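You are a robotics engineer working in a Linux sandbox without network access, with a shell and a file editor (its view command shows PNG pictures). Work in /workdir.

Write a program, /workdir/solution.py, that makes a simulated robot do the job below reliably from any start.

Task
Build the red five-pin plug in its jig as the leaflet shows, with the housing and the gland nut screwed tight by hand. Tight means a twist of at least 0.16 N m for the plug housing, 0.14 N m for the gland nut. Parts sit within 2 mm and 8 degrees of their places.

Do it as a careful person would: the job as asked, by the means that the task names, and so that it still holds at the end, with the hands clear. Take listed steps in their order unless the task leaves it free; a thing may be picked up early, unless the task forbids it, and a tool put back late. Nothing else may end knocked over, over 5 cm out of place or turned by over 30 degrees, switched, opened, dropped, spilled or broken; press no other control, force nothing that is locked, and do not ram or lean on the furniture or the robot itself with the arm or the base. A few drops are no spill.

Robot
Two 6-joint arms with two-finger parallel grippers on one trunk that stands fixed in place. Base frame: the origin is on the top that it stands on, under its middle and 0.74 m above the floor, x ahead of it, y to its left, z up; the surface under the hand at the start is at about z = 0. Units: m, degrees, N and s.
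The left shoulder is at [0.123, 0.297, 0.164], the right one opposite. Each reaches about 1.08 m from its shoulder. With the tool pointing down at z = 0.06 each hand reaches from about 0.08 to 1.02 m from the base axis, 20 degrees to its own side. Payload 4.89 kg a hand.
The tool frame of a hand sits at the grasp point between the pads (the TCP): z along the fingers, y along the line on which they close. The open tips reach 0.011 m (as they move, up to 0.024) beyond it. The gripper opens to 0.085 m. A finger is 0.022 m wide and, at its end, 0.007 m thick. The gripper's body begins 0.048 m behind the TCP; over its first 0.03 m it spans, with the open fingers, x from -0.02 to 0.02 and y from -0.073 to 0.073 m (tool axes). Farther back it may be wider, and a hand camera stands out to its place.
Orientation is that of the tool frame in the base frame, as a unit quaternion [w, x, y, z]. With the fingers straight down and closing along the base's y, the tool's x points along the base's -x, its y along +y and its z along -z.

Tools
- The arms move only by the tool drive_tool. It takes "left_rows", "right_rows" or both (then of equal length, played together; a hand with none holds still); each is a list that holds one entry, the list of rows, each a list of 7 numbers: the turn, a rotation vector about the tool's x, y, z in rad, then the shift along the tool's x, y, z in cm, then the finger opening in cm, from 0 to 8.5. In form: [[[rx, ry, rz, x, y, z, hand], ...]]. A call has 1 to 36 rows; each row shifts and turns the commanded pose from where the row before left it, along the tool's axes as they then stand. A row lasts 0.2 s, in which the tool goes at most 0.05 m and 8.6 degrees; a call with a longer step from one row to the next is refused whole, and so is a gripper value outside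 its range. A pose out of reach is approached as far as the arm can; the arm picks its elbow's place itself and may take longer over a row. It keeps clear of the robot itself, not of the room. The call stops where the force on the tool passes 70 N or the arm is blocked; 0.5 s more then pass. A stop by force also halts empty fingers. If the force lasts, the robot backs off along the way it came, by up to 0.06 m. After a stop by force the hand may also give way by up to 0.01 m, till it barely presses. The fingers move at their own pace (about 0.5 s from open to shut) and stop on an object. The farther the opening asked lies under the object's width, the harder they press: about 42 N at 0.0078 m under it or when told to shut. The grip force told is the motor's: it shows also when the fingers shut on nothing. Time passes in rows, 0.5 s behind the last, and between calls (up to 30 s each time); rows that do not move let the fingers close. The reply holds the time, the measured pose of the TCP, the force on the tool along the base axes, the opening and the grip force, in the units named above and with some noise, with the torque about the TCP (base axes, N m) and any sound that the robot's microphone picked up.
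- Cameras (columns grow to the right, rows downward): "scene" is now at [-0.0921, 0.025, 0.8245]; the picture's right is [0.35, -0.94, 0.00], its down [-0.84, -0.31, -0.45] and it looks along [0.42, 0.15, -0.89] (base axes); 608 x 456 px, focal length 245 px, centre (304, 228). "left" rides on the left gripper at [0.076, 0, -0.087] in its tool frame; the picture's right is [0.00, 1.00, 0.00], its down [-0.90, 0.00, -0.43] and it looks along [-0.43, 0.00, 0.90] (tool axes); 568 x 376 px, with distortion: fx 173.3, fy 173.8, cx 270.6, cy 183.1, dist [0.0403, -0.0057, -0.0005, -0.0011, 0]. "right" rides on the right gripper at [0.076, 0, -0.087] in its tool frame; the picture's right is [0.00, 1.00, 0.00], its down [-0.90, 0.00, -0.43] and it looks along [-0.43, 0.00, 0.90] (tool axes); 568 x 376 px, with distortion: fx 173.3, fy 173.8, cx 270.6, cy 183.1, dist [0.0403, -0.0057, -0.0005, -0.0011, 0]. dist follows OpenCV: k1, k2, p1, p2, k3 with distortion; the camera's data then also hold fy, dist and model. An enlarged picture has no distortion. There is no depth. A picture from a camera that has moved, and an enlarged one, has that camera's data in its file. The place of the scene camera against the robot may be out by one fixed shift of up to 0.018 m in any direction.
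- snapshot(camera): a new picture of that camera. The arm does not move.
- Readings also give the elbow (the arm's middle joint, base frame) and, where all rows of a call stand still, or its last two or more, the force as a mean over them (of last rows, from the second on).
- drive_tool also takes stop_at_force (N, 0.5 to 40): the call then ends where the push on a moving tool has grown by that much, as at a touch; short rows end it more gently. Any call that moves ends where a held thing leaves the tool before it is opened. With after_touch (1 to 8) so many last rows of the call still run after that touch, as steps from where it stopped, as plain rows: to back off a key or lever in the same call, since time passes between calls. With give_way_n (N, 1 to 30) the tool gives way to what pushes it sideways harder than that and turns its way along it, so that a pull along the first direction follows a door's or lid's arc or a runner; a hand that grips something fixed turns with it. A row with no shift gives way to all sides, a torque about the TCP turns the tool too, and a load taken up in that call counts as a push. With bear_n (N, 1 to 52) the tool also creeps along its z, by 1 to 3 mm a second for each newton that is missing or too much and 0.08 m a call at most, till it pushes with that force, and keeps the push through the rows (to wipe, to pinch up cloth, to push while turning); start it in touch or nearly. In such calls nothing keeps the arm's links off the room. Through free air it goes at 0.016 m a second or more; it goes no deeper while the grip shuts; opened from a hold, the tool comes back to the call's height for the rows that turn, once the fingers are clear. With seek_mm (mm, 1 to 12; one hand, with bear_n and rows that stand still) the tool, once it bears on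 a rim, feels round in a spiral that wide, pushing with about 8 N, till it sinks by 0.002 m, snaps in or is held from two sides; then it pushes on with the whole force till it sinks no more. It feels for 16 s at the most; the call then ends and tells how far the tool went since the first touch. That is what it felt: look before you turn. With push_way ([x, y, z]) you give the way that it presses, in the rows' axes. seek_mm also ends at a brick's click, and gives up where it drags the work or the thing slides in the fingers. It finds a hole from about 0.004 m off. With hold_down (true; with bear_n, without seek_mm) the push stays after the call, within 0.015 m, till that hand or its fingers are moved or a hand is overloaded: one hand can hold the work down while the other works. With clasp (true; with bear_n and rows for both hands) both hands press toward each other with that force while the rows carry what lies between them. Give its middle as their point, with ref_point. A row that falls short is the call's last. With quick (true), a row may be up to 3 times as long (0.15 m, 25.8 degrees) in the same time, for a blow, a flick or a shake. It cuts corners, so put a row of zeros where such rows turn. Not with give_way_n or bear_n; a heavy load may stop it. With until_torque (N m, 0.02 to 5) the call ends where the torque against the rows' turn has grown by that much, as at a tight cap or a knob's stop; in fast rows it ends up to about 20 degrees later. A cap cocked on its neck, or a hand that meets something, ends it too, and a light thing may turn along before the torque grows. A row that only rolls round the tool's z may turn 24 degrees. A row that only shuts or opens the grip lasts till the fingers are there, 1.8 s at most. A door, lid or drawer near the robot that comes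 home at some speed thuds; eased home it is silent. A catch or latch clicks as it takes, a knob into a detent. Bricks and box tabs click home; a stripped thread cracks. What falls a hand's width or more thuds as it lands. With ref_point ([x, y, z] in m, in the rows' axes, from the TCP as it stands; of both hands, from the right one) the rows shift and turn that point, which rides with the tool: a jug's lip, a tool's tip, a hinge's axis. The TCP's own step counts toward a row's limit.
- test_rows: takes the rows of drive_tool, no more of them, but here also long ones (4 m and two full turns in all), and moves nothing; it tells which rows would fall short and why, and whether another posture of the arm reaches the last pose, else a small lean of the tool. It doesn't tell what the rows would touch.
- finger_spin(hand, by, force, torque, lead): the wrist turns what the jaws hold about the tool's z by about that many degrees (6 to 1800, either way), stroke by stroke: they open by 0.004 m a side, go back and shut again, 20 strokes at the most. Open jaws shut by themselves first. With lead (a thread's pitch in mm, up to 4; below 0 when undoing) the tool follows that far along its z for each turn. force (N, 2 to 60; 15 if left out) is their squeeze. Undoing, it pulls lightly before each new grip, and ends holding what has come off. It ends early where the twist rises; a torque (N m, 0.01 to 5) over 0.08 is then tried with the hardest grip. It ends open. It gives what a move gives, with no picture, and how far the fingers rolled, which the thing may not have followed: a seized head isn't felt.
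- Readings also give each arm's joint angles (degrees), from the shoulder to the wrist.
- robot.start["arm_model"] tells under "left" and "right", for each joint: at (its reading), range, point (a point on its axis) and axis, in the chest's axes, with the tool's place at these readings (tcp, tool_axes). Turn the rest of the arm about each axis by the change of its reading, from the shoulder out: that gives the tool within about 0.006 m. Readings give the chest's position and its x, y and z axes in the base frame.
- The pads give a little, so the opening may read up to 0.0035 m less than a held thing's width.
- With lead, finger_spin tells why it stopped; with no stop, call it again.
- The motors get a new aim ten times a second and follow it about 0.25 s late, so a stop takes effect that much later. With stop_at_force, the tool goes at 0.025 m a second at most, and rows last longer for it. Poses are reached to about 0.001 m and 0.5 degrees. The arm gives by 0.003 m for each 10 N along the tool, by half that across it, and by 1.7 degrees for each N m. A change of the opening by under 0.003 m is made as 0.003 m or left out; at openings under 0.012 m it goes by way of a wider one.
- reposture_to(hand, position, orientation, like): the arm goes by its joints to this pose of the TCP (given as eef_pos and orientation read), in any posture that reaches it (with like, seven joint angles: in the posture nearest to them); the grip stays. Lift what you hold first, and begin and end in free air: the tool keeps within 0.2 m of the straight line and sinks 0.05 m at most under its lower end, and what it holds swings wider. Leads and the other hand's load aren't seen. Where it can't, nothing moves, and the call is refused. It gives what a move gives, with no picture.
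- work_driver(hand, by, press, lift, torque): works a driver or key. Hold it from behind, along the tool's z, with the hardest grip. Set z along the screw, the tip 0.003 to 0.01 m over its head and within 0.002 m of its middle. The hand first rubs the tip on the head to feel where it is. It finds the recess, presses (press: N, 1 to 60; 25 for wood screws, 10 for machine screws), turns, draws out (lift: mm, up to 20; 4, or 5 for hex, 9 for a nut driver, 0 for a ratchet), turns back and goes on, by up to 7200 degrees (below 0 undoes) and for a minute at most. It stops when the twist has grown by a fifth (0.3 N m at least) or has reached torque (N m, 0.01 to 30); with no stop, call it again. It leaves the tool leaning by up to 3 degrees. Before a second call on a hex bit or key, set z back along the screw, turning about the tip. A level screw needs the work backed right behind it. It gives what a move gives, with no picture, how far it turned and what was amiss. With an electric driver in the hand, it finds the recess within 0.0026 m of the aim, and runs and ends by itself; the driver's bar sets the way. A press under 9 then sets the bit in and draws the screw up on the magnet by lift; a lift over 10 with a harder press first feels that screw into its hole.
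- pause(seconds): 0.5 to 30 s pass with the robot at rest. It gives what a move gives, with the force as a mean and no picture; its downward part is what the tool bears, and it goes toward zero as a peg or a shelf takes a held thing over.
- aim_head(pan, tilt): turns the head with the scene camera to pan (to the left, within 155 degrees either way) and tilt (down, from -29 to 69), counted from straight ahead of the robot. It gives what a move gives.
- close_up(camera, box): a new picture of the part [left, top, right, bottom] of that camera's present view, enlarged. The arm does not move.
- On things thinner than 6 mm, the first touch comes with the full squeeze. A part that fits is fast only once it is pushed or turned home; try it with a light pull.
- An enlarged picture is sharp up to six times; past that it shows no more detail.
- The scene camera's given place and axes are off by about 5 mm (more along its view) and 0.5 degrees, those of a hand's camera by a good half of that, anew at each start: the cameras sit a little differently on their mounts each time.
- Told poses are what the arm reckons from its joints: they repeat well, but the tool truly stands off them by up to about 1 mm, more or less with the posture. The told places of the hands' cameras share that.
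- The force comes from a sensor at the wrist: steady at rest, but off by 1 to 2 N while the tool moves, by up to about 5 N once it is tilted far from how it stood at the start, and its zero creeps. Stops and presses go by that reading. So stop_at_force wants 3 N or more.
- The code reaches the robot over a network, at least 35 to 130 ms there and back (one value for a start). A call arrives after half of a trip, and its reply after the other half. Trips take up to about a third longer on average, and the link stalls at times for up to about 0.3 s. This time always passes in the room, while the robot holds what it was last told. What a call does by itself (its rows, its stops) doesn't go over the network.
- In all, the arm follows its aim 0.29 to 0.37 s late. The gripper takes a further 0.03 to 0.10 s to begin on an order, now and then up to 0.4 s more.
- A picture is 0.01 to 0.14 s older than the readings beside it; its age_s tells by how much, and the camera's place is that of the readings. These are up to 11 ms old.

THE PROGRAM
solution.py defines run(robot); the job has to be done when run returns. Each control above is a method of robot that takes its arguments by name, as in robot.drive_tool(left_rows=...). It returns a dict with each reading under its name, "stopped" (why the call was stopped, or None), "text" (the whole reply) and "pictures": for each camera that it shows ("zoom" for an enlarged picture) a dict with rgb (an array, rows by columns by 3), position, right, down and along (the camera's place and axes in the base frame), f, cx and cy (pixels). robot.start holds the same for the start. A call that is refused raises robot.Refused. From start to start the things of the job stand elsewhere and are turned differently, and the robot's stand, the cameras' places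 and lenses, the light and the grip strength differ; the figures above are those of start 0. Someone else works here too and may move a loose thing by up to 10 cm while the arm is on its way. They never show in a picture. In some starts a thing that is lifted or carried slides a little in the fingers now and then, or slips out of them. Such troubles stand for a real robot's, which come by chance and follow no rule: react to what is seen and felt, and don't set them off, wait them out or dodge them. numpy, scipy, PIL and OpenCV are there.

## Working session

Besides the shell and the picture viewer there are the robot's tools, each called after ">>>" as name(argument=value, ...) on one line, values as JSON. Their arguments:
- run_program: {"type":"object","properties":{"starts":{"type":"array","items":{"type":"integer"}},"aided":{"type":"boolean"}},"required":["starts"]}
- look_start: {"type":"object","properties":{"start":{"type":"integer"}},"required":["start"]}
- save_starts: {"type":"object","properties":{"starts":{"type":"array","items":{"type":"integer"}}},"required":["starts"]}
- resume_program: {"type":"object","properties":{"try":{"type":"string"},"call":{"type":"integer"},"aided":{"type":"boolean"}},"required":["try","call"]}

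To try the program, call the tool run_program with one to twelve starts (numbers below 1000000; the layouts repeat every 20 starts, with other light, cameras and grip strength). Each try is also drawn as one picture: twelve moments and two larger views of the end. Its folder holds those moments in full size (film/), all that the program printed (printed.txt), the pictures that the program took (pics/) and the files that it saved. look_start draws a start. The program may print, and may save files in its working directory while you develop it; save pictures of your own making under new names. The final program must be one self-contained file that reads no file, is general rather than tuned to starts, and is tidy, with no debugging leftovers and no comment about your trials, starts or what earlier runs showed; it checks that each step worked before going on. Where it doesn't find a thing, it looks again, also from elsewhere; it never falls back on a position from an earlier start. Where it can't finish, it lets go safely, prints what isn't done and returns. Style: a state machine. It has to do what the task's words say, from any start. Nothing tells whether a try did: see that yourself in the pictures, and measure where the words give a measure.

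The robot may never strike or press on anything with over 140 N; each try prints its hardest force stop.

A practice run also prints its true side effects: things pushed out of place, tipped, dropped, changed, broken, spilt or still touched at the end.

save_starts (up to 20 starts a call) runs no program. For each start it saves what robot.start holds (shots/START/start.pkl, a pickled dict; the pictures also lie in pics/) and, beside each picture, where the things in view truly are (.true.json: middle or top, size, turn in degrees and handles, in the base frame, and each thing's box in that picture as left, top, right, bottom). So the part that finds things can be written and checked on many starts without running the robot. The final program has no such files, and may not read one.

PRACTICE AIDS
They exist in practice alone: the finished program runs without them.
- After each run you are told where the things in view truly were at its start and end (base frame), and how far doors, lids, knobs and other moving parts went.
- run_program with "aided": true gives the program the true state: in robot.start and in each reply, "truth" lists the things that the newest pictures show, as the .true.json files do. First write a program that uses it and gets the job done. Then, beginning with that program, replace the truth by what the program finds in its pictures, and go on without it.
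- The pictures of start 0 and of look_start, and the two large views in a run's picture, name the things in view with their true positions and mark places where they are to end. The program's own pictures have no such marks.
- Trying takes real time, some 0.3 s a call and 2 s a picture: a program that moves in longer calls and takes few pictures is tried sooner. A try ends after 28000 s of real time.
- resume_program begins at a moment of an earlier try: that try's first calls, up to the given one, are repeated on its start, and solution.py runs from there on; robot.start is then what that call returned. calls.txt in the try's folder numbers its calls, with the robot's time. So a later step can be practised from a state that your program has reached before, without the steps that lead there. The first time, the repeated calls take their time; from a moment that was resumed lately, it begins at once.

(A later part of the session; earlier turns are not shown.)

View /workdir/start0/pics/000_scene.png

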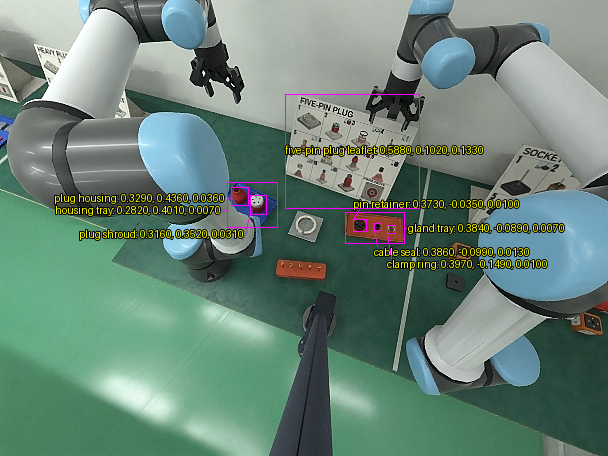

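View /workdir/sheet0.png

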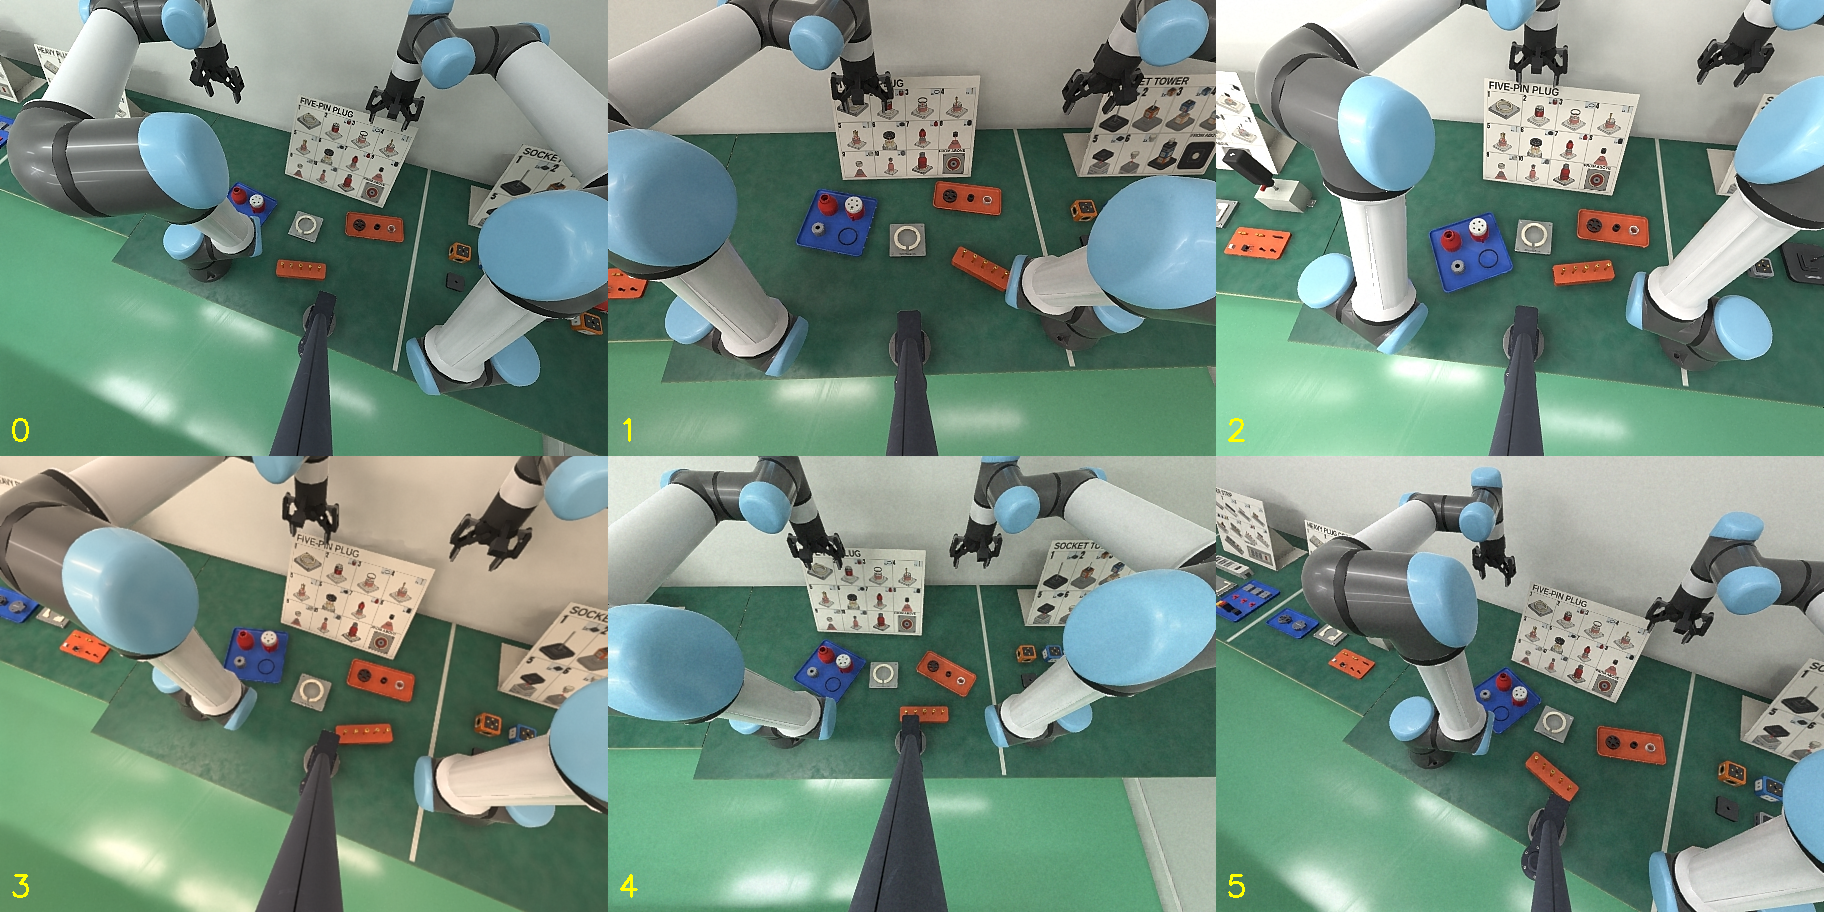

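```bash
cd /workdir; ls runs/003_start2 runs/004_start2 runs/007_start2 runs/008_start2 runs/009_start2 runs/010_start2 runs/013_start2 shots/0 shots/0/pics; cat dev/tile.py; cat dev/e2.py; cat dev/e3.py; sed -n 150,260p layouts.txt | grep -E "^[0-9]|tray|holder|leaflet" | grep -v tower
```

```text
runs/003_start2:
a0.pkl
a0.png
a1.pkl
a1.png
a2.pkl
a2.png
calls.txt
film
film.png
gasket0.pkl
gasket0.png
housing0.pkl
housing0.png
housing1.pkl
housing1.png
jig0.pkl
jig0.png
nut0.pkl
nut0.png
pics
pin0.pkl
pin0.png
printed.txt
ret0.pkl
ret0.png
ring0.pkl
ring0.png
seal0.pkl
seal0.png
shroud0.pkl
shroud0.png
shroud_0.pkl
shroud_0.png
shroud_180.pkl
shroud_180.png
shroud_90.pkl
shroud_90.png
solution.py

runs/004_start2:
cal_left0.pkl
cal_left0.png
cal_left1.pkl
cal_left1.png
cal_left2.pkl
cal_left2.png
cal_left3.pkl
cal_left3.png
cal_left4.pkl
cal_left4.png
cal_left5.pkl
cal_left5.png
cal_left6.pkl
cal_left6.png
cal_left7.pkl
cal_left7.png
cal_left8.pkl
cal_left8.png
cal_left9.pkl
cal_left9.png
cal_right0.pkl
cal_right0.png
cal_right1.pkl
cal_right1.png
cal_right2.pkl
cal_right2.png
cal_right3.pkl
cal_right3.png
cal_right4.pkl
cal_right4.png
cal_right5.pkl
cal_right5.png
cal_right6.pkl
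cal_right6.png
cal_right7.pkl
cal_right7.png
cal_right8.pkl
cal_right8.png
cal_right9.pkl
cal_right9.png
calls.txt
film
film.png
pics
printed.txt
solution.py

runs/007_start2:
calls.txt
film
film.png
gasket_own.pkl
gasket_own.png
gasket_pre.pkl
gasket_pre.png
gasket_side.pkl
gasket_side.png
gasket_under.pkl
gasket_under.png
housing_own.pkl
housing_own.png
housing_pre.pkl
housing_pre.png
housing_side.pkl
housing_side.png
housing_under.pkl
housing_under.png
nut_own.pkl
nut_own.png
nut_pre.pkl
nut_pre.png
nut_side.pkl
nut_side.png
nut_under.pkl
nut_under.png
pics
printed.txt
ret_own.pkl
ret_own.png
ret_pre.pkl
ret_pre.png
ret_side.pkl
ret_side.png
ret_under.pkl
ret_under.png
ring_own.pkl
ring_own.png
ring_pre.pkl
ring_pre.png
ring_side.pkl
ring_side.png
ring_under.pkl
ring_under.png
seal_own.pkl
seal_own.png
seal_pre.pkl
seal_pre.png
seal_side.pkl
seal_side.png
seal_under.pkl
seal_under.png
shroud_own.pkl
shroud_own.png
shroud_pre.pkl
shroud_pre.png
shroud_side.pkl
shroud_side.png
shroud_under.pkl
shroud_under.png
solution.py
thick_own.pkl
thick_own.png
thick_pre.pkl
thick_pre.png
thick_side.pkl
thick_side.png
thick_under.pkl
thick_under.png
thin_own.pkl
thin_own.png
thin_pre.pkl
thin_pre.png
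thin_side.pkl
thin_side.png
thin_under.pkl
thin_under.png

runs/008_start2:
calls.txt
film
film.png
g_48.pkl
g_48.png
g_51.pkl
g_51.png
g_54.pkl
g_54.png
g_57.pkl
g_57.png
g_60.pkl
g_60.png
g_back.pkl
g_back.png
g_up.pkl
g_up.png
pics
printed.txt
ret_own.pkl
ret_own.png
ret_pre.pkl
ret_pre.png
ret_side.pkl
ret_side.png
ret_under.pkl
ret_under.png
ring_own.pkl
ring_own.png
ring_pre.pkl
ring_pre.png
ring_side.pkl
ring_side.png
ring_under.pkl
ring_under.png
seal_own.pkl
seal_own.png
seal_pre.pkl
seal_pre.png
seal_side.pkl
seal_side.png
seal_under.pkl
seal_under.png
solution.py
thick_own.pkl
thick_own.png
thick_pre.pkl
thick_pre.png
thick_side.pkl
thick_side.png
thick_under.pkl
thick_under.png
thin_own.pkl
thin_own.png
thin_pre.pkl
thin_pre.png
thin_side.pkl
thin_side.png
thin_under.pkl
thin_under.png

runs/009_start2:
calls.txt
film
film.png
g0.pkl
g0.png
g1.pkl
g1.png
g2.pkl
g2.png
g3.pkl
g3.png
g4.pkl
g4.png
g5.pkl
g5.png
g6.pkl
g6.png
pics
printed.txt
s0.pkl
s0.png
s1.pkl
s1.png
solution.py

runs/010_start2:
calls.txt
film
film.png
h0.pkl
h0.png
h1.pkl
h1.png
p0.pkl
p0.png
p1.pkl
p1.png
p5.pkl
p5.png
pics
printed.txt
r0.pkl
r0.png
r1.pkl
r1.png
solution.py

runs/013_start2:
cable0.pkl
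cable0.png
cable1.pkl
cable1.png
calls.txt
clamp0.pkl
clamp0.png
clamp1.pkl
clamp1.png
film
film.png
nut0.pkl
nut0.png
nut1.pkl
nut1.png
nut2.pkl
nut2.png
pics
printed.txt
solution.py

shots/0:
pics
start.pkl

shots/0/pics:
000_left.json
000_left.png
000_left.true.json
000_right.json
000_right.png
000_right.true.json
000_scene.json
000_scene.png
000_scene.true.json
import sys,cv2,numpy as np
# usage: tile.py cols scale files...
cols=int(sys.argv[1]); sc=float(sys.argv[2]); fs=sys.argv[3:]
g=[cv2.imread(f) for f in fs]
H,W=g[0].shape[:2]
out=[]
for f,i in zip(fs,g):
    k=min(W/i.shape[1],H/i.shape[0])*sc
    i=cv2.resize(i,None,fx=k,fy=k,interpolation=cv2.INTER_CUBIC if k>1 else cv2.INTER_AREA)
    c=np.zeros((int(H*sc)+2,int(W*sc)+2,3),np.uint8); c[:i.shape[0],:i.shape[1]]=i
    cv2.putText(c,f.split('/')[-1][:-4],(4,14),0,.45,(0,255,255),1); out.append(c)
while len(out)%cols: out.append(out[0]*0)
cv2.imwrite('/workdir/v.png',np.vstack([np.hstack(out[i:i+cols]) for i in range(0,len(out),cols)]))
def run(robot):
    b=B(robot)
    for h in('left','right'):
        p,R=b.pose(h); r=b.move(h,[p[0],p[1],.36],down())
    print(type(r['pictures']), list(r['pictures']))
    b.move('left',[.33,.3,.36],down()); b.move('right',[.33,-.3,.36],down())
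    b.move('left',[.30,.161,.12],down())
    def pr(t,r): print(t,r['time_s'],r['left_eef_pos'],r['left_orientation'],r['left_wrist_force'],r['left_torque'],r['left_joint angles'])
    for i in range(3): pr('pause',robot.pause(seconds=.5))
    for i in range(3): pr('still',b.drive('left',b.still('left',2)))
    for i in range(4): pr('x-.2',b.drive('left',[[0,0,0,.02,0,0,8.5]]))
    for i in range(4): pr('y+.2',b.drive('left',[[0,0,0,0,.02,0,8.5]]))
    for i in range(3): pr('y-.5',b.drive('left',[[0,0,0,0,-.05,0,8.5]]))
    for i in range(3): pr('y+1',b.drive('left',[[0,0,0,0,.1,0,8.5]]))
    for i in range(3): pr('rx+.2deg',b.drive('left',[[.0035,0,0,0,0,0,8.5]]))
    for i in range(3):
        r=robot.snapshot(camera='left'); print(list(r), r['text'])
    for st in (0,2,4):
        b.move('left',[.33,.1,.12],down(),still=st); pr('p',robot.pause(seconds=1))
        b.move('left',[.28,.161,.16],down(),still=st);  pr('p',robot.pause(seconds=1))
    J=np.array([.30,0,.025])
    for h,park in(('left',[.3,.3,.25]),('right',[.3,-.3,.25])):
        k=0
        for yaw,off,z,pitch in [(0,.06,.07,0),(0,0,.07,0),(0,.03,.13,0),(80,0,.07,0),(80,.06,.07,0),(-80,0,.07,0),(-80,.06,.07,0),(-140 if h=='left' else 140,0,.07,0),(0,0,.08,-25),(0,0,.08,20)]:
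            b.move(h,J*[1,1,0]+Rz(yaw)@[off,0,z],down(yaw,pitch),still=3)
            b.zoom(h,J,.11,'cal_%s%d'%(h,k)); k+=1
        b.move(h,park,down())
def run(robot):
    b=B(robot)
    for h in('left','right'):
        p,R=b.pose(h); r=b.move(h,[p[0],p[1],.36],down())
    b.move('left',[.33,.3,.36],down())
    b.move('left',[.30,.1,.14],down())
    P0=np.array([.3,.1,.14])
    def pr(t,r): print(t,np.round((r['left_eef_pos']-P0)*1000,1),r['left_orientation'])
    pr('0',b.last)
    for i in range(14): pr('diag',b.drive('left',[[0,0,0,-.01,.025,0,8.5]]))
    for i in range(8): pr('awayz y+.15',b.drive('left',[[0,0,0,0,0,-.5,8.5],[0,0,0,0,.015,.5,8.5]]))
    for i in range(8): pr('awayy y+.15',b.drive('left',[[0,0,0,0,-.5,0,8.5],[0,0,0,0,.515,0,8.5]]))
    for i in range(8): pr('rx .1',b.drive('left',[[.00175,0,0,0,0,0,8.5]]))
    for i in range(8): pr('away rx -.1',b.drive('left',[[0,0,0,0,0,-.5,8.5],[-.00175,0,0,0,0,.5,8.5]]))
    for i in range(8): pr('away2 rx .1',b.drive('left',[[0.05,0,0,0,0,0,8.5],[-.05+.00175,0,0,0,0,0,8.5]]))
    for i in range(8): pr('gw y+.2',b.drive('left',[[0,0,0,0,.02,0,8.5]],give_way_n=20))
    for i in range(8): pr('saf y+.2',b.drive('left',[[0,0,0,0,.02,0,8.5]],stop_at_force=20))
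     five-pin plug leaflet [0.54, 0.049, 0.133] -99.0 [0.42, 0.193, 0.265]
12 [0.6129, 0.4666, 0.281] [0.5589, -0.052, 0.3138] [20.2, 63.3] [-0.0921  0.025   0.8246] 245.6 173.3 173.3
     five-pin plug leaflet [0.534, 0.034, 0.133] -94.0 [0.42, 0.193, 0.265]
     gland tray [0.317, -0.097, 0.007] -94.0 [0.21, 0.1, 0.014]
     housing tray [0.307, 0.389, 0.007] -104.0 [0.2, 0.2, 0.014]
13 [0.4746, -0.0081, 0.2982] [0.4657, -0.4016, 0.294] [7.8, 58.0] [-0.0803  0.0108  0.8317] 266.4 173.3 173.3
     five-pin plug leaflet [0.525, 0.047, 0.133] -96.0 [0.42, 0.193, 0.265]
     gland tray [0.335, -0.2, 0.007] -90.0 [0.21, 0.1, 0.014]
     pin holder [0.223, -0.21, 0.014] -78.0 [0.164, 0.052, 0.028]
14 [0.5403, 0.1516, 0.271] [0.5123, -0.3587, 0.2526] [-1.1, 58.9] [-0.081  -0.0015  0.8304] 264.3 173.3 173.3
     five-pin plug leaflet [0.563, -0.021, 0.133] -86.0 [0.42, 0.193, 0.265]
     gland tray [0.371, -0.213, 0.007] -86.0 [0.21, 0.1, 0.014]
     housing tray [0.269, 0.245, 0.007] -92.0 [0.2, 0.2, 0.014]
15 [0.5533, -0.0929, 0.2815] [0.4534, -0.5775, 0.2978] [2.2, 63.1] [-0.0873  0.0027  0.8249] 271.6 173.3 173.3
     five-pin plug leaflet [0.463, 0.055, 0.133] -94.0 [0.42, 0.193, 0.265]
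     gland tray [0.264, -0.269, 0.007] -95.0 [0.21, 0.1, 0.014]
16 [0.526, 0.1947, 0.3433] [0.5549, -0.2642, 0.2786] [3.9, 64.1] [-0.089   0.0049  0.8235] 262.6 173.3 173.3
     five-pin plug leaflet [0.597, -0.116, 0.133] -93.0 [0.42, 0.193, 0.265]
     gland tray [0.388, -0.182, 0.007] -82.0 [0.21, 0.1, 0.014]
     housing tray [0.265, 0.222, 0.007] -59.0 [0.2, 0.2, 0.014]
17 [0.5601, 0.0366, 0.3125] [0.4965, -0.3934, 0.3472] [-1.4, 70.4] [-0.099  -0.0014  0.8163] 243.4 173.3 173.3
     five-pin plug leaflet [0.454, 0.052, 0.133] -89.0 [0.42, 0.193, 0.265]
18 [0.5613, 0.0121, 0.2484] [0.4879, -0.463, 0.2606] [5.8, 66.1] [-0.0923  0.0069  0.8211] 227.5 173.3 173.3
     five-pin plug leaflet [0.601, -0.009, 0.133] -93.0 [0.42, 0.193, 0.265]
     gland tray [0.392, -0.216, 0.007] -110.0 [0.21, 0.1, 0.014]
     housing tray [0.326, 0.207, 0.007] -119.0 [0.2, 0.2, 0.014]
19 [0.5485, 0.1191, 0.353] [0.4637, -0.3794, 0.289] [7.0, 66.2] [-0.0927  0.0083  0.821 ] 280.5 173.3 173.3
     five-pin plug leaflet [0.591, -0.019, 0.133] -85.0 [0.42, 0.193, 0.265]
     gland tray [0.361, -0.228, 0.007] -103.0 [0.21, 0.1, 0.014]
```

```bash
cd /workdir; python3 dev/tile.py 3 1 runs/003_start2/{a0,a1,a2,gasket0,housing0,nut0,pin0,ret0,ring0,seal0,shroud0,jig0}.png; cp v.png v2.png;  python3 dev/tile.py 3 1 runs/009_start2/{s0,s1,g1,g3,g6}.png runs/010_start2/{p0,p1,p5,r0,r1,h0,h1}.png; cp v.png v3.png; python3 dev/tile.py 3 1 runs/013_start2/{cable0,cable1,clamp0,clamp1,nut0,nut1,nut2}.png runs/007_start2/{thick_own,shroud_own}.png
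```

```text
(no output)
```

View /workdir/v2.png

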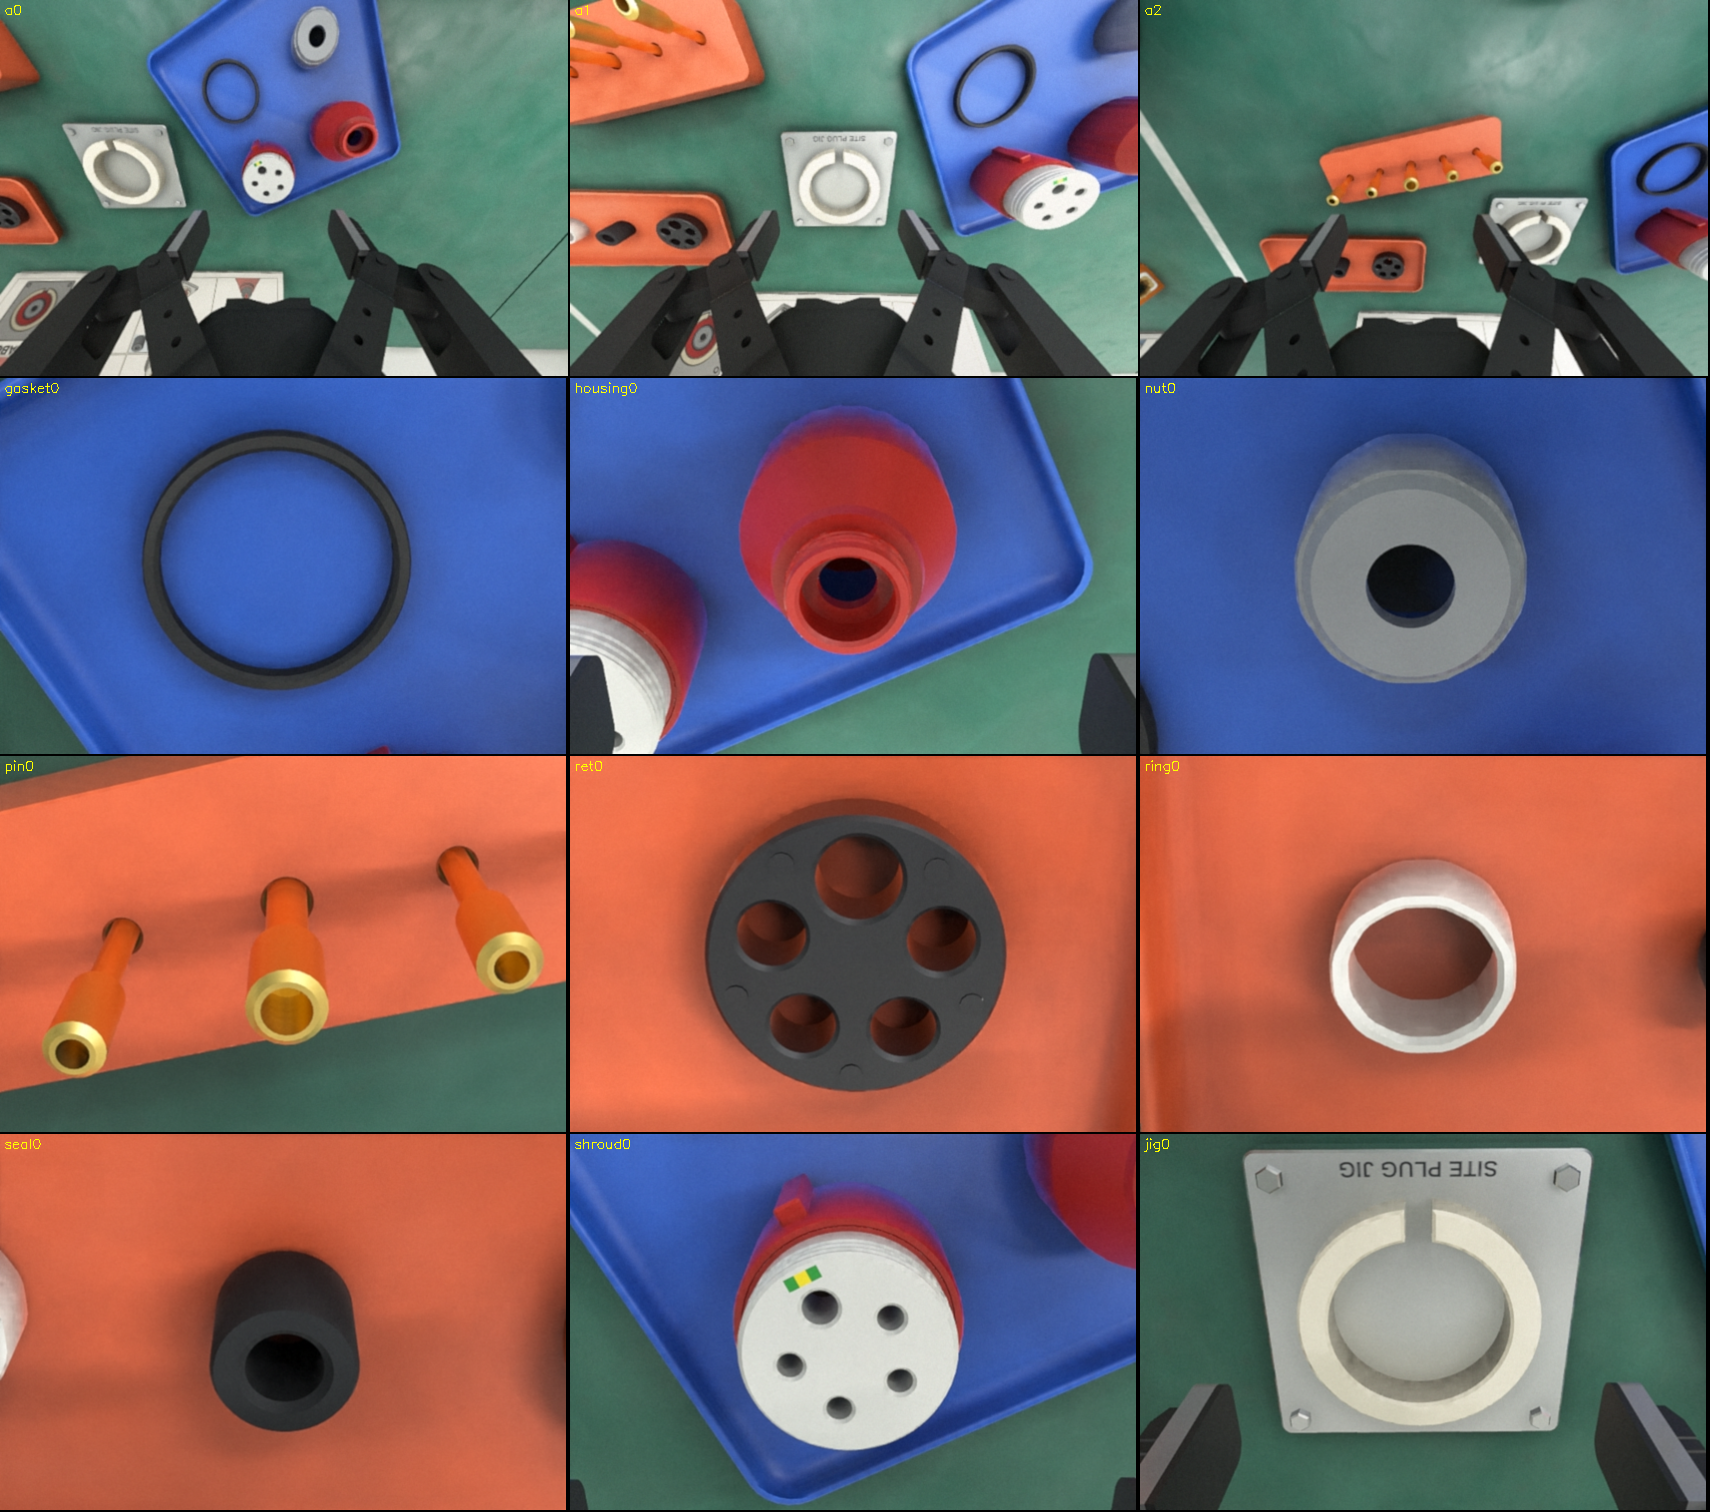

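View /workdir/v3.png

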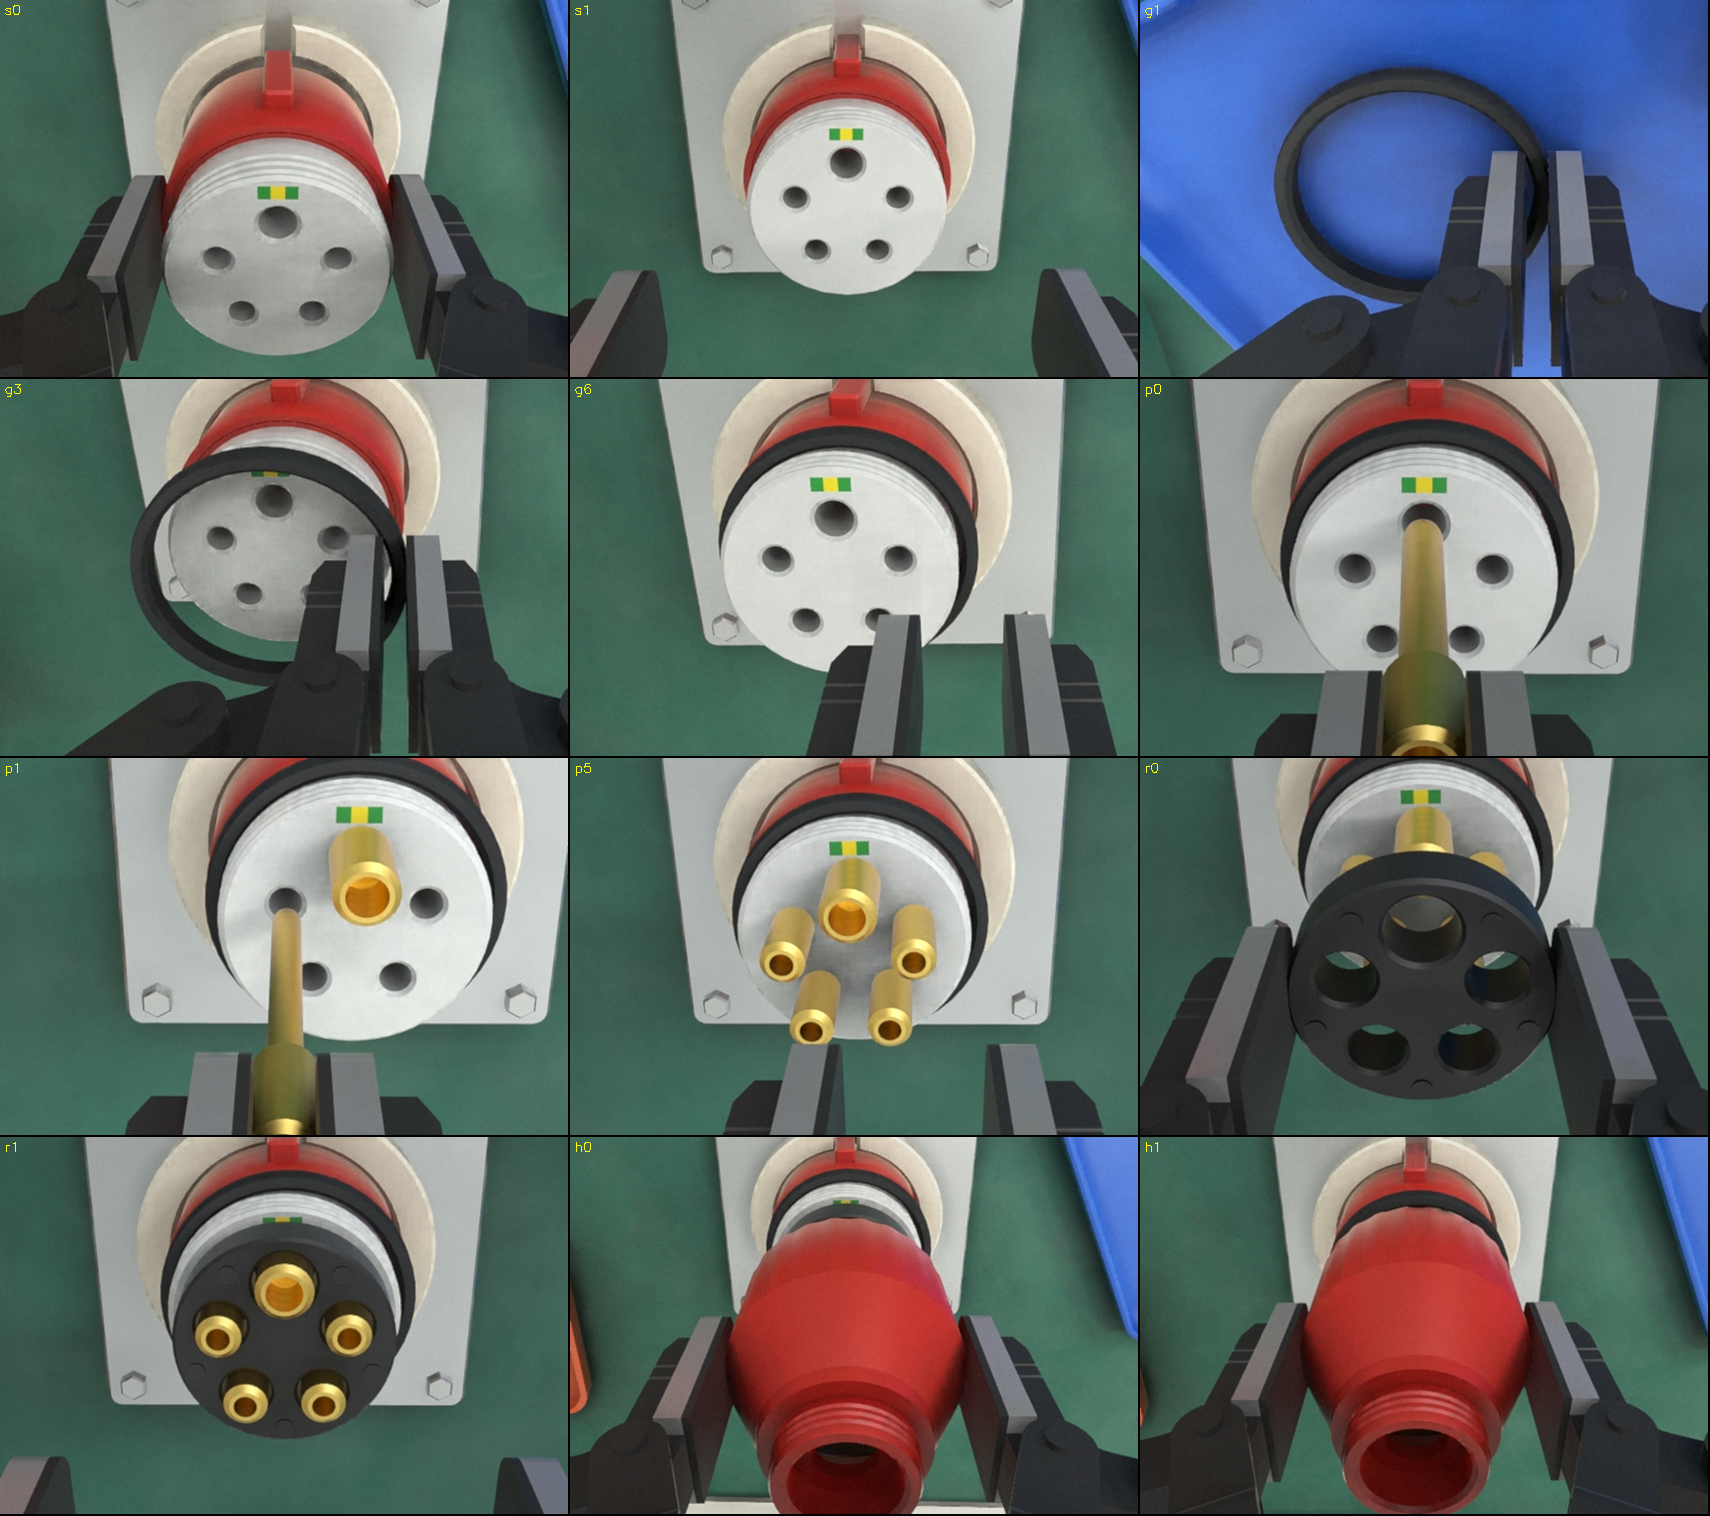

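View /workdir/v.png

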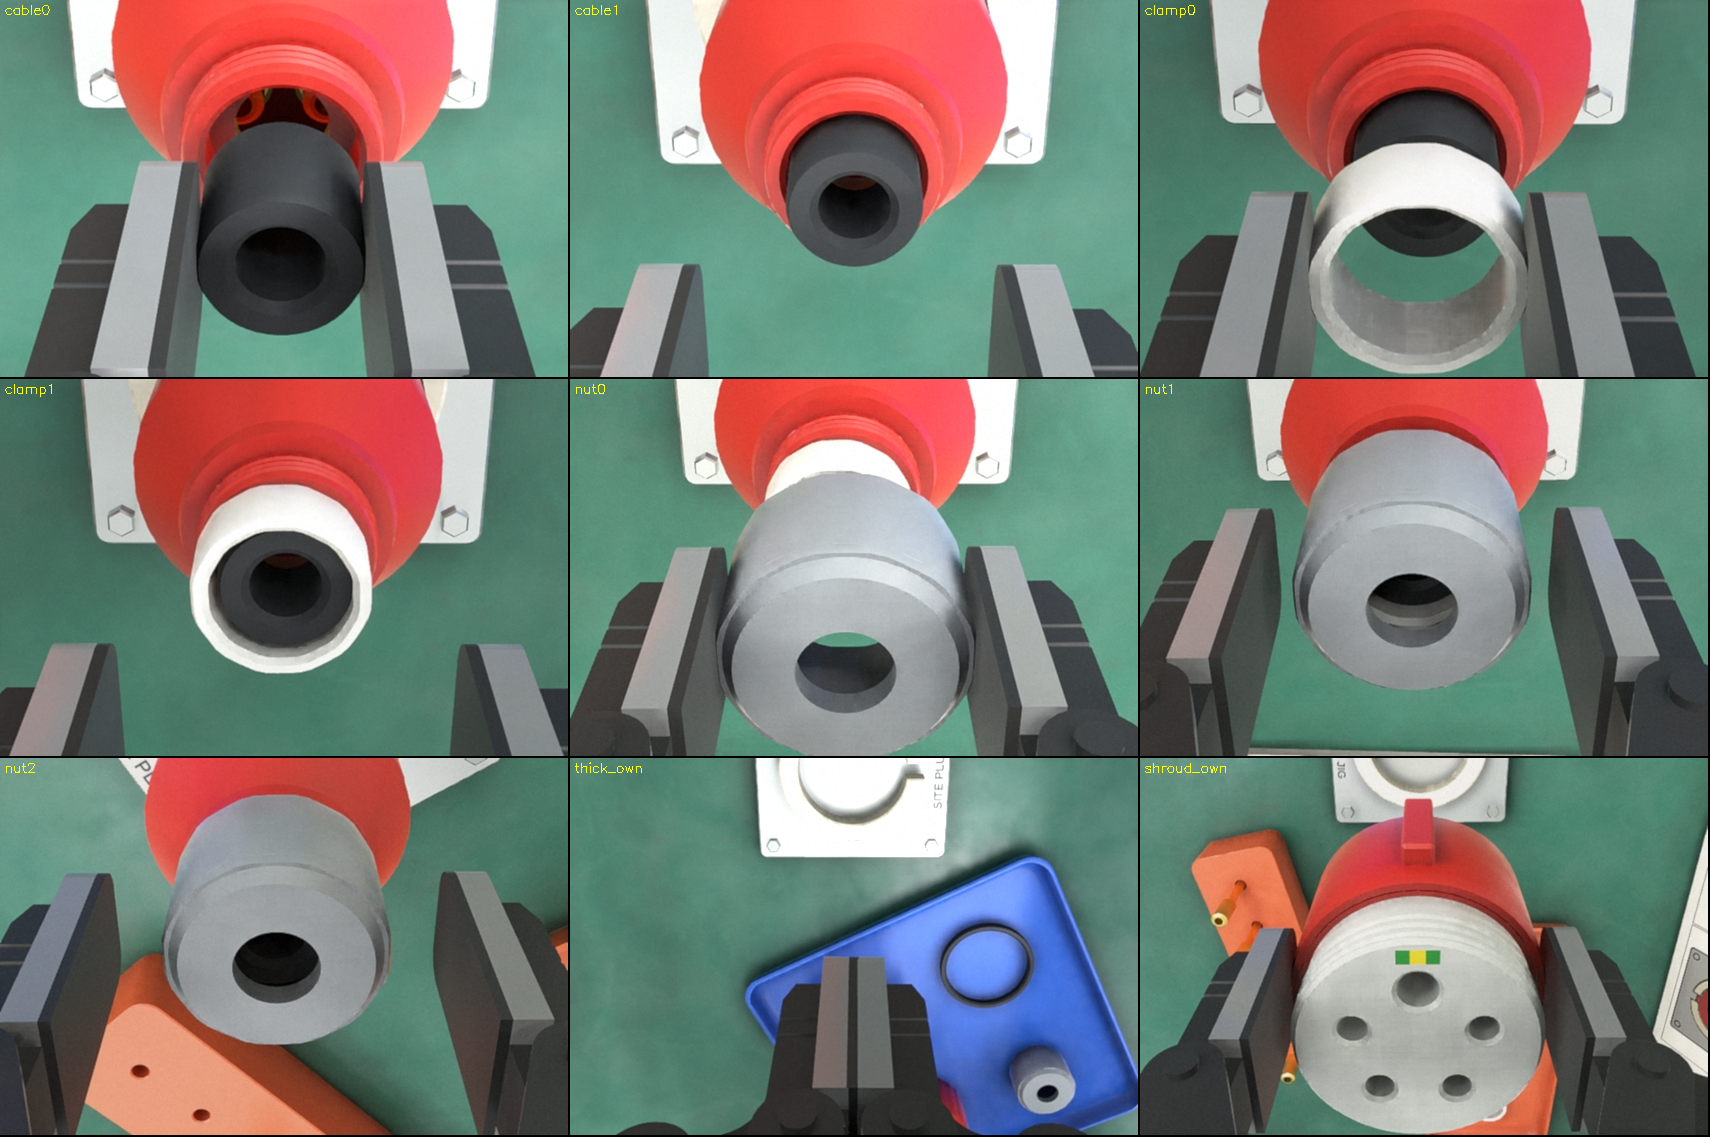

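```bash
cd /workdir; python3 - <<'E'
import pickle,numpy as np
from scipy.spatial.transform import Rotation as Rot
np.set_printoptions(precision=4,suppress=True,linewidth=170)
for s in range(0,20,3):
    d=pickle.load(open(f'shots/{s}/start.pkl','rb'))
    for h in ('left','right'):
        p=d['pictures'][h]; q=d[h+'_orientation']; R=Rot.from_quat([*q[1:],q[0]]).as_matrix()
        A=np.array([p['right'],p['down'],p['along']])
        print(s,h,q,R.T@(p['position']-d[h+'_eef_pos'])*1000,(A@R).ravel(),p['f'],p['cx'],p['cy'])
print(list(p), list(d))
E
cat shots/0/pics/000_scene.true.json | head -60; cat runs/013_start2/printed.txt | cut -c1-400 | tail -20
```

```text
0 left [0.0, 0.0, 1.0, 0.0] [ 75.7   0.  -86. ] [-0.0003  1.      0.0009 -0.9028  0.     -0.4302 -0.4302 -0.0009  0.9028] 173.3 270.6 183.1
0 right [0.0, 0.0, 1.0, 0.0] [ 77.3   0.8 -86.3] [-0.0008  1.      0.0002 -0.9029 -0.0006 -0.4298 -0.4298 -0.0005  0.9029] 173.3 270.6 183.1
3 left [0.0, -0.001, 1.0, 0.0] [ 75.9006  -0.2482 -86.6   ] [-0.0009  1.     -0.0017 -0.9024 -0.0015 -0.4308 -0.4308  0.0011  0.9024] 173.3 270.6 183.1
3 right [0.0, 0.0, 1.0, 0.001] [ 76.3      0.873  -86.4984] [ 0.      1.     -0.0001 -0.9023 -0.     -0.431  -0.431   0.0001  0.9023] 173.3 270.6 183.1
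6 left [0.0, 0.0, 1.0, 0.0] [ 75.8  -0.7 -86.4] [ 0.0003  1.      0.0002 -0.903   0.0004 -0.4297 -0.4297 -0.0001  0.903 ] 173.3 270.6 183.1
6 right [0.0, 0.0, 1.0, 0.0] [ 75.9   1.  -86.4] [-0.001   1.      0.002  -0.9033 -0.0001 -0.4289 -0.4289 -0.0022  0.9033] 173.3 270.6 183.1
9 left [0.0, 0.0, 1.0, -0.001] [ 76.7     -0.4732 -86.5992] [-0.0015  1.     -0.0013 -0.9031 -0.002  -0.4295 -0.4295  0.0005  0.9031] 173.3 270.6 183.1
9 right [0.0, 0.001, 1.0, 0.0] [ 75.3998  -0.1508 -86.4   ] [ 0.0002  1.     -0.0004 -0.9027  0.     -0.4302 -0.4302  0.0005  0.9027] 173.3 270.6 183.1
12 left [0.0, 0.0, 1.0, 0.0] [ 76.5   0.7 -86.3] [-0.0002  1.      0.0006 -0.9035  0.0001 -0.4286 -0.4286 -0.0006  0.9035] 173.3 270.6 183.1
12 right [0.001, 0.0, 1.0, 0.0] [ 76.9274  -1.     -86.354 ] [-0.0001  1.      0.0002 -0.9038  0.     -0.4281 -0.4281 -0.0001  0.9038] 173.3 270.6 183.1
15 left [0.0, 0.0, 1.0, 0.0] [ 75.6   0.6 -86.2] [-0.0005  1.     -0.0001 -0.9033 -0.0005 -0.429  -0.429  -0.0001  0.9033] 173.3 270.6 183.1
15 right [0.001, 0.0, 1.0, -0.002] [ 77.828    0.2561 -86.0575] [ 0.0003  1.     -0.0012 -0.9033 -0.0002 -0.4291 -0.4291  0.0012  0.9033] 173.3 270.6 183.1
18 left [0.0, -0.001, 1.0, 0.0] [ 76.9012  -0.5462 -86.2   ] [-0.0012  1.      0.0001 -0.9023 -0.0011 -0.4311 -0.4311 -0.0006  0.9023] 173.3 270.6 183.1
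18 right [0.0, 0.0, 1.0, 0.0] [ 75.5   0.  -86.2] [-0.0004  1.      0.0008 -0.9021  0.0001 -0.4314 -0.4314 -0.0009  0.9021] 173.3 270.6 183.1
['position', 'right', 'down', 'along', 'f', 'cx', 'cy', 'fy', 'dist', 'model', 'age_s', 'rgb'] ['stopped', 'text', 'time_s', 'left_eef_pos', 'left_orientation', 'left_wrist_force', 'left_torque', 'left_finger_gap', 'left_gripper_force', 'left_joint angles', 'left_elbow', 'right_eef_pos', 'right_orientation', 'right_wrist_force', 'right_torque', 'right_finger_gap', 'right_gripper_force', 'right_joint angles', 'right_elbow', 'chest position', 'chest axes', 'head pan, tilt', 'pictures', 'arm_model']
{"time_s": 0.0, "things": [{"name": "plug shroud", "centre": [0.316, 0.352, 0.031], "size": [0.056, 0.06, 0.053], "yaw": -99.0, "tilt": 0, "foot_top_z": [0.004, 0.057], "box": [250, 195, 266, 214]}, {"name": "pin retainer", "centre": [0.373, -0.035, 0.01], "size": [0.045, 0.045, 0.012], "yaw": -78.0, "tilt": 0, "foot_top_z": [0.004, 0.016], "box": [353, 219, 366, 231]}, {"name": "gasket", "centre": [0.234, 0.367, 0.007], "size": [0.057, 0.057, 0.006], "yaw": -99.0, "tilt": 0, "foot_top_z": [0.004, 0.01]}, {"name": "cable seal", "centre": [0.386, -0.099, 0.013], "size": [0.021, 0.021, 0.018], "yaw": -78.0, "tilt": 0, "foot_top_z": [0.004, 0.022], "box": [374, 223, 381, 230]}, {"name": "clamp ring", "centre": [0.397, -0.149, 0.01], "size": [0.027, 0.027, 0.012], "yaw": -78.0, "tilt": 0, "foot_top_z": [0.004, 0.016], "box": [387, 225, 395, 233]}, {"name": "plug housing", "centre": [0.329, 0.436, 0.036], "size": [0.057, 0.057, 0.063], "yaw": -99.0, "tilt": 0, "foot_top_z": [0.004, 0.067], "box": [231, 187, 248, 205]}, {"name": "gland nut", "centre": [0.248, 0.453, 0.017], "size": [0.037, 0.037, 0.025], "yaw": -99.0, "tilt": 0, "foot_top_z": [0.004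, 0.029]}, {"name": "five-pin plug leaflet", "centre": [0.588, 0.102, 0.133], "size": [0.42, 0.193, 0.265], "yaw": -94.0, "tilt": 0, "foot_top_z": [0.0, 0.265], "box": [285, 94, 419, 208]}, {"name": "gland tray", "centre": [0.384, -0.089, 0.007], "size": [0.21, 0.1, 0.014], "yaw": -78.0, "tilt": 0, "foot_top_z": [0.0, 0.014], "box": [345, 212, 404, 243]}, {"name": "housing tray", "centre": [0.282, 0.401, 0.007], "size": [0.2, 0.2, 0.014], "yaw": -99.0, "tilt": 0, "foot_top_z": [0.0, 0.014], "box": [227, 182, 277, 227]}]}move right [0.3002 0.0002 0.141 ] err [ 0.2 -0.9  7.2] [0.  0.1 0. ] F [0.6, -0.5, 0.8] gap 0.0268 stopped in row 11 (right hand): the forc []
foot 0.11919782898871306 ["stopped in row 11 (right hand): the force on the tool changed by as much as was asked; the commanded pose now lies on the row's line, as far along as the tool got"]
clamp ring [([0.301, -0.001, 0.124], -92.0, 0, [0.118, 0.13])]
grip right 0.0405 0.0405 0.0 [0.8, -0.7, 0.2] None
clamp ring [([0.301, -0.001, 0.124], -92.0, 0, [0.118, 0.13])]
REBASE
grip left 0 0.0367 27.8 [0.2, 1.2, 0.3] None
REBASE
move left [0.3002 0.0002 0.1351] err [-0.3  0.1 12.4] [-0.3 -0.1  0. ] F [-1.0, 0.6, 0.9] gap 0.0367 stopped in row 14 (left hand): the force []
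foot 0.11638629846463522 ["stopped in row 14 (left hand): the force on the tool changed by as much as was asked; the commanded pose now lies on the row's line, as far along as the tool got"]
gland nut [([0.301, 0.0, 0.129], -63.0, 0, [0.116, 0.141])]
grip left 0.046 0.046 0.1 [-0.4, 0.6, 0.4] None
gland nut [([0.3, 0.0, 0.129], -63.0, 0, [0.116, 0.141])]
311.8 [ 0.3001 -0.0001  0.1456] [0.004, 1.0, 0.0, -0.002] 0.0548 [-0.17, 0.04, -0.01] [0.3, 1.2, 0.1] None ['fingers rolled: 360.0', 'strokes: 3']
gland nut [([0.3, 0.0, 0.127], -63.0, 0, [0.114, 0.139])]
341.5 [0.3004 0.0003 0.1437] [0.003, 1.0, 0.0, -0.002] 0.0548 [-0.11, 0.04, 0.02] [0.3, 0.7, -0.3] None ['fingers rolled: 360.0', 'strokes: 3']
gland nut [([0.3, 0.0, 0.125], -63.0, 0, [0.112, 0.137])]
378.8 [ 0.3001 -0.0002  0.1421] [-0.002, 0.872, 0.489, 0.002] 0.0548 [-0.04, -0.06, 0.01] [-0.3, 0.4, -1.0] the twist at the wrist rose to the torque asked for ['fingers rolled: 307.0', 'strokes: 4', 'stopped: the twist at the wrist rose to the torque asked for']
gland nut [([0.3, 0.0, 0.123], -64.0, 0, [0.11, 0.135])]
[{'name': 'plug shroud', 'centre': [0.298, 0.0, 0.039], 'size': [0.056, 0.06, 0.053], 'yaw': -90.0, 'tilt': 0, 'foot_top_z': [0.012, 0.065]}, {'name': 'gasket', 'centre': [0.3, 0.0, 0.052], 'size': [0.057, 0.057, 0.006], 'yaw': -66.0, 'tilt': 0, 'foot_top_z': [0.049, 0.055]}, {'name': 'cable seal', 'centre': [0.3, 0.0, 0.118], 'size': [0.021, 0.021, 0.018], 'yaw': -96.0, 'tilt': 0, 'foot_top_z': [
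```

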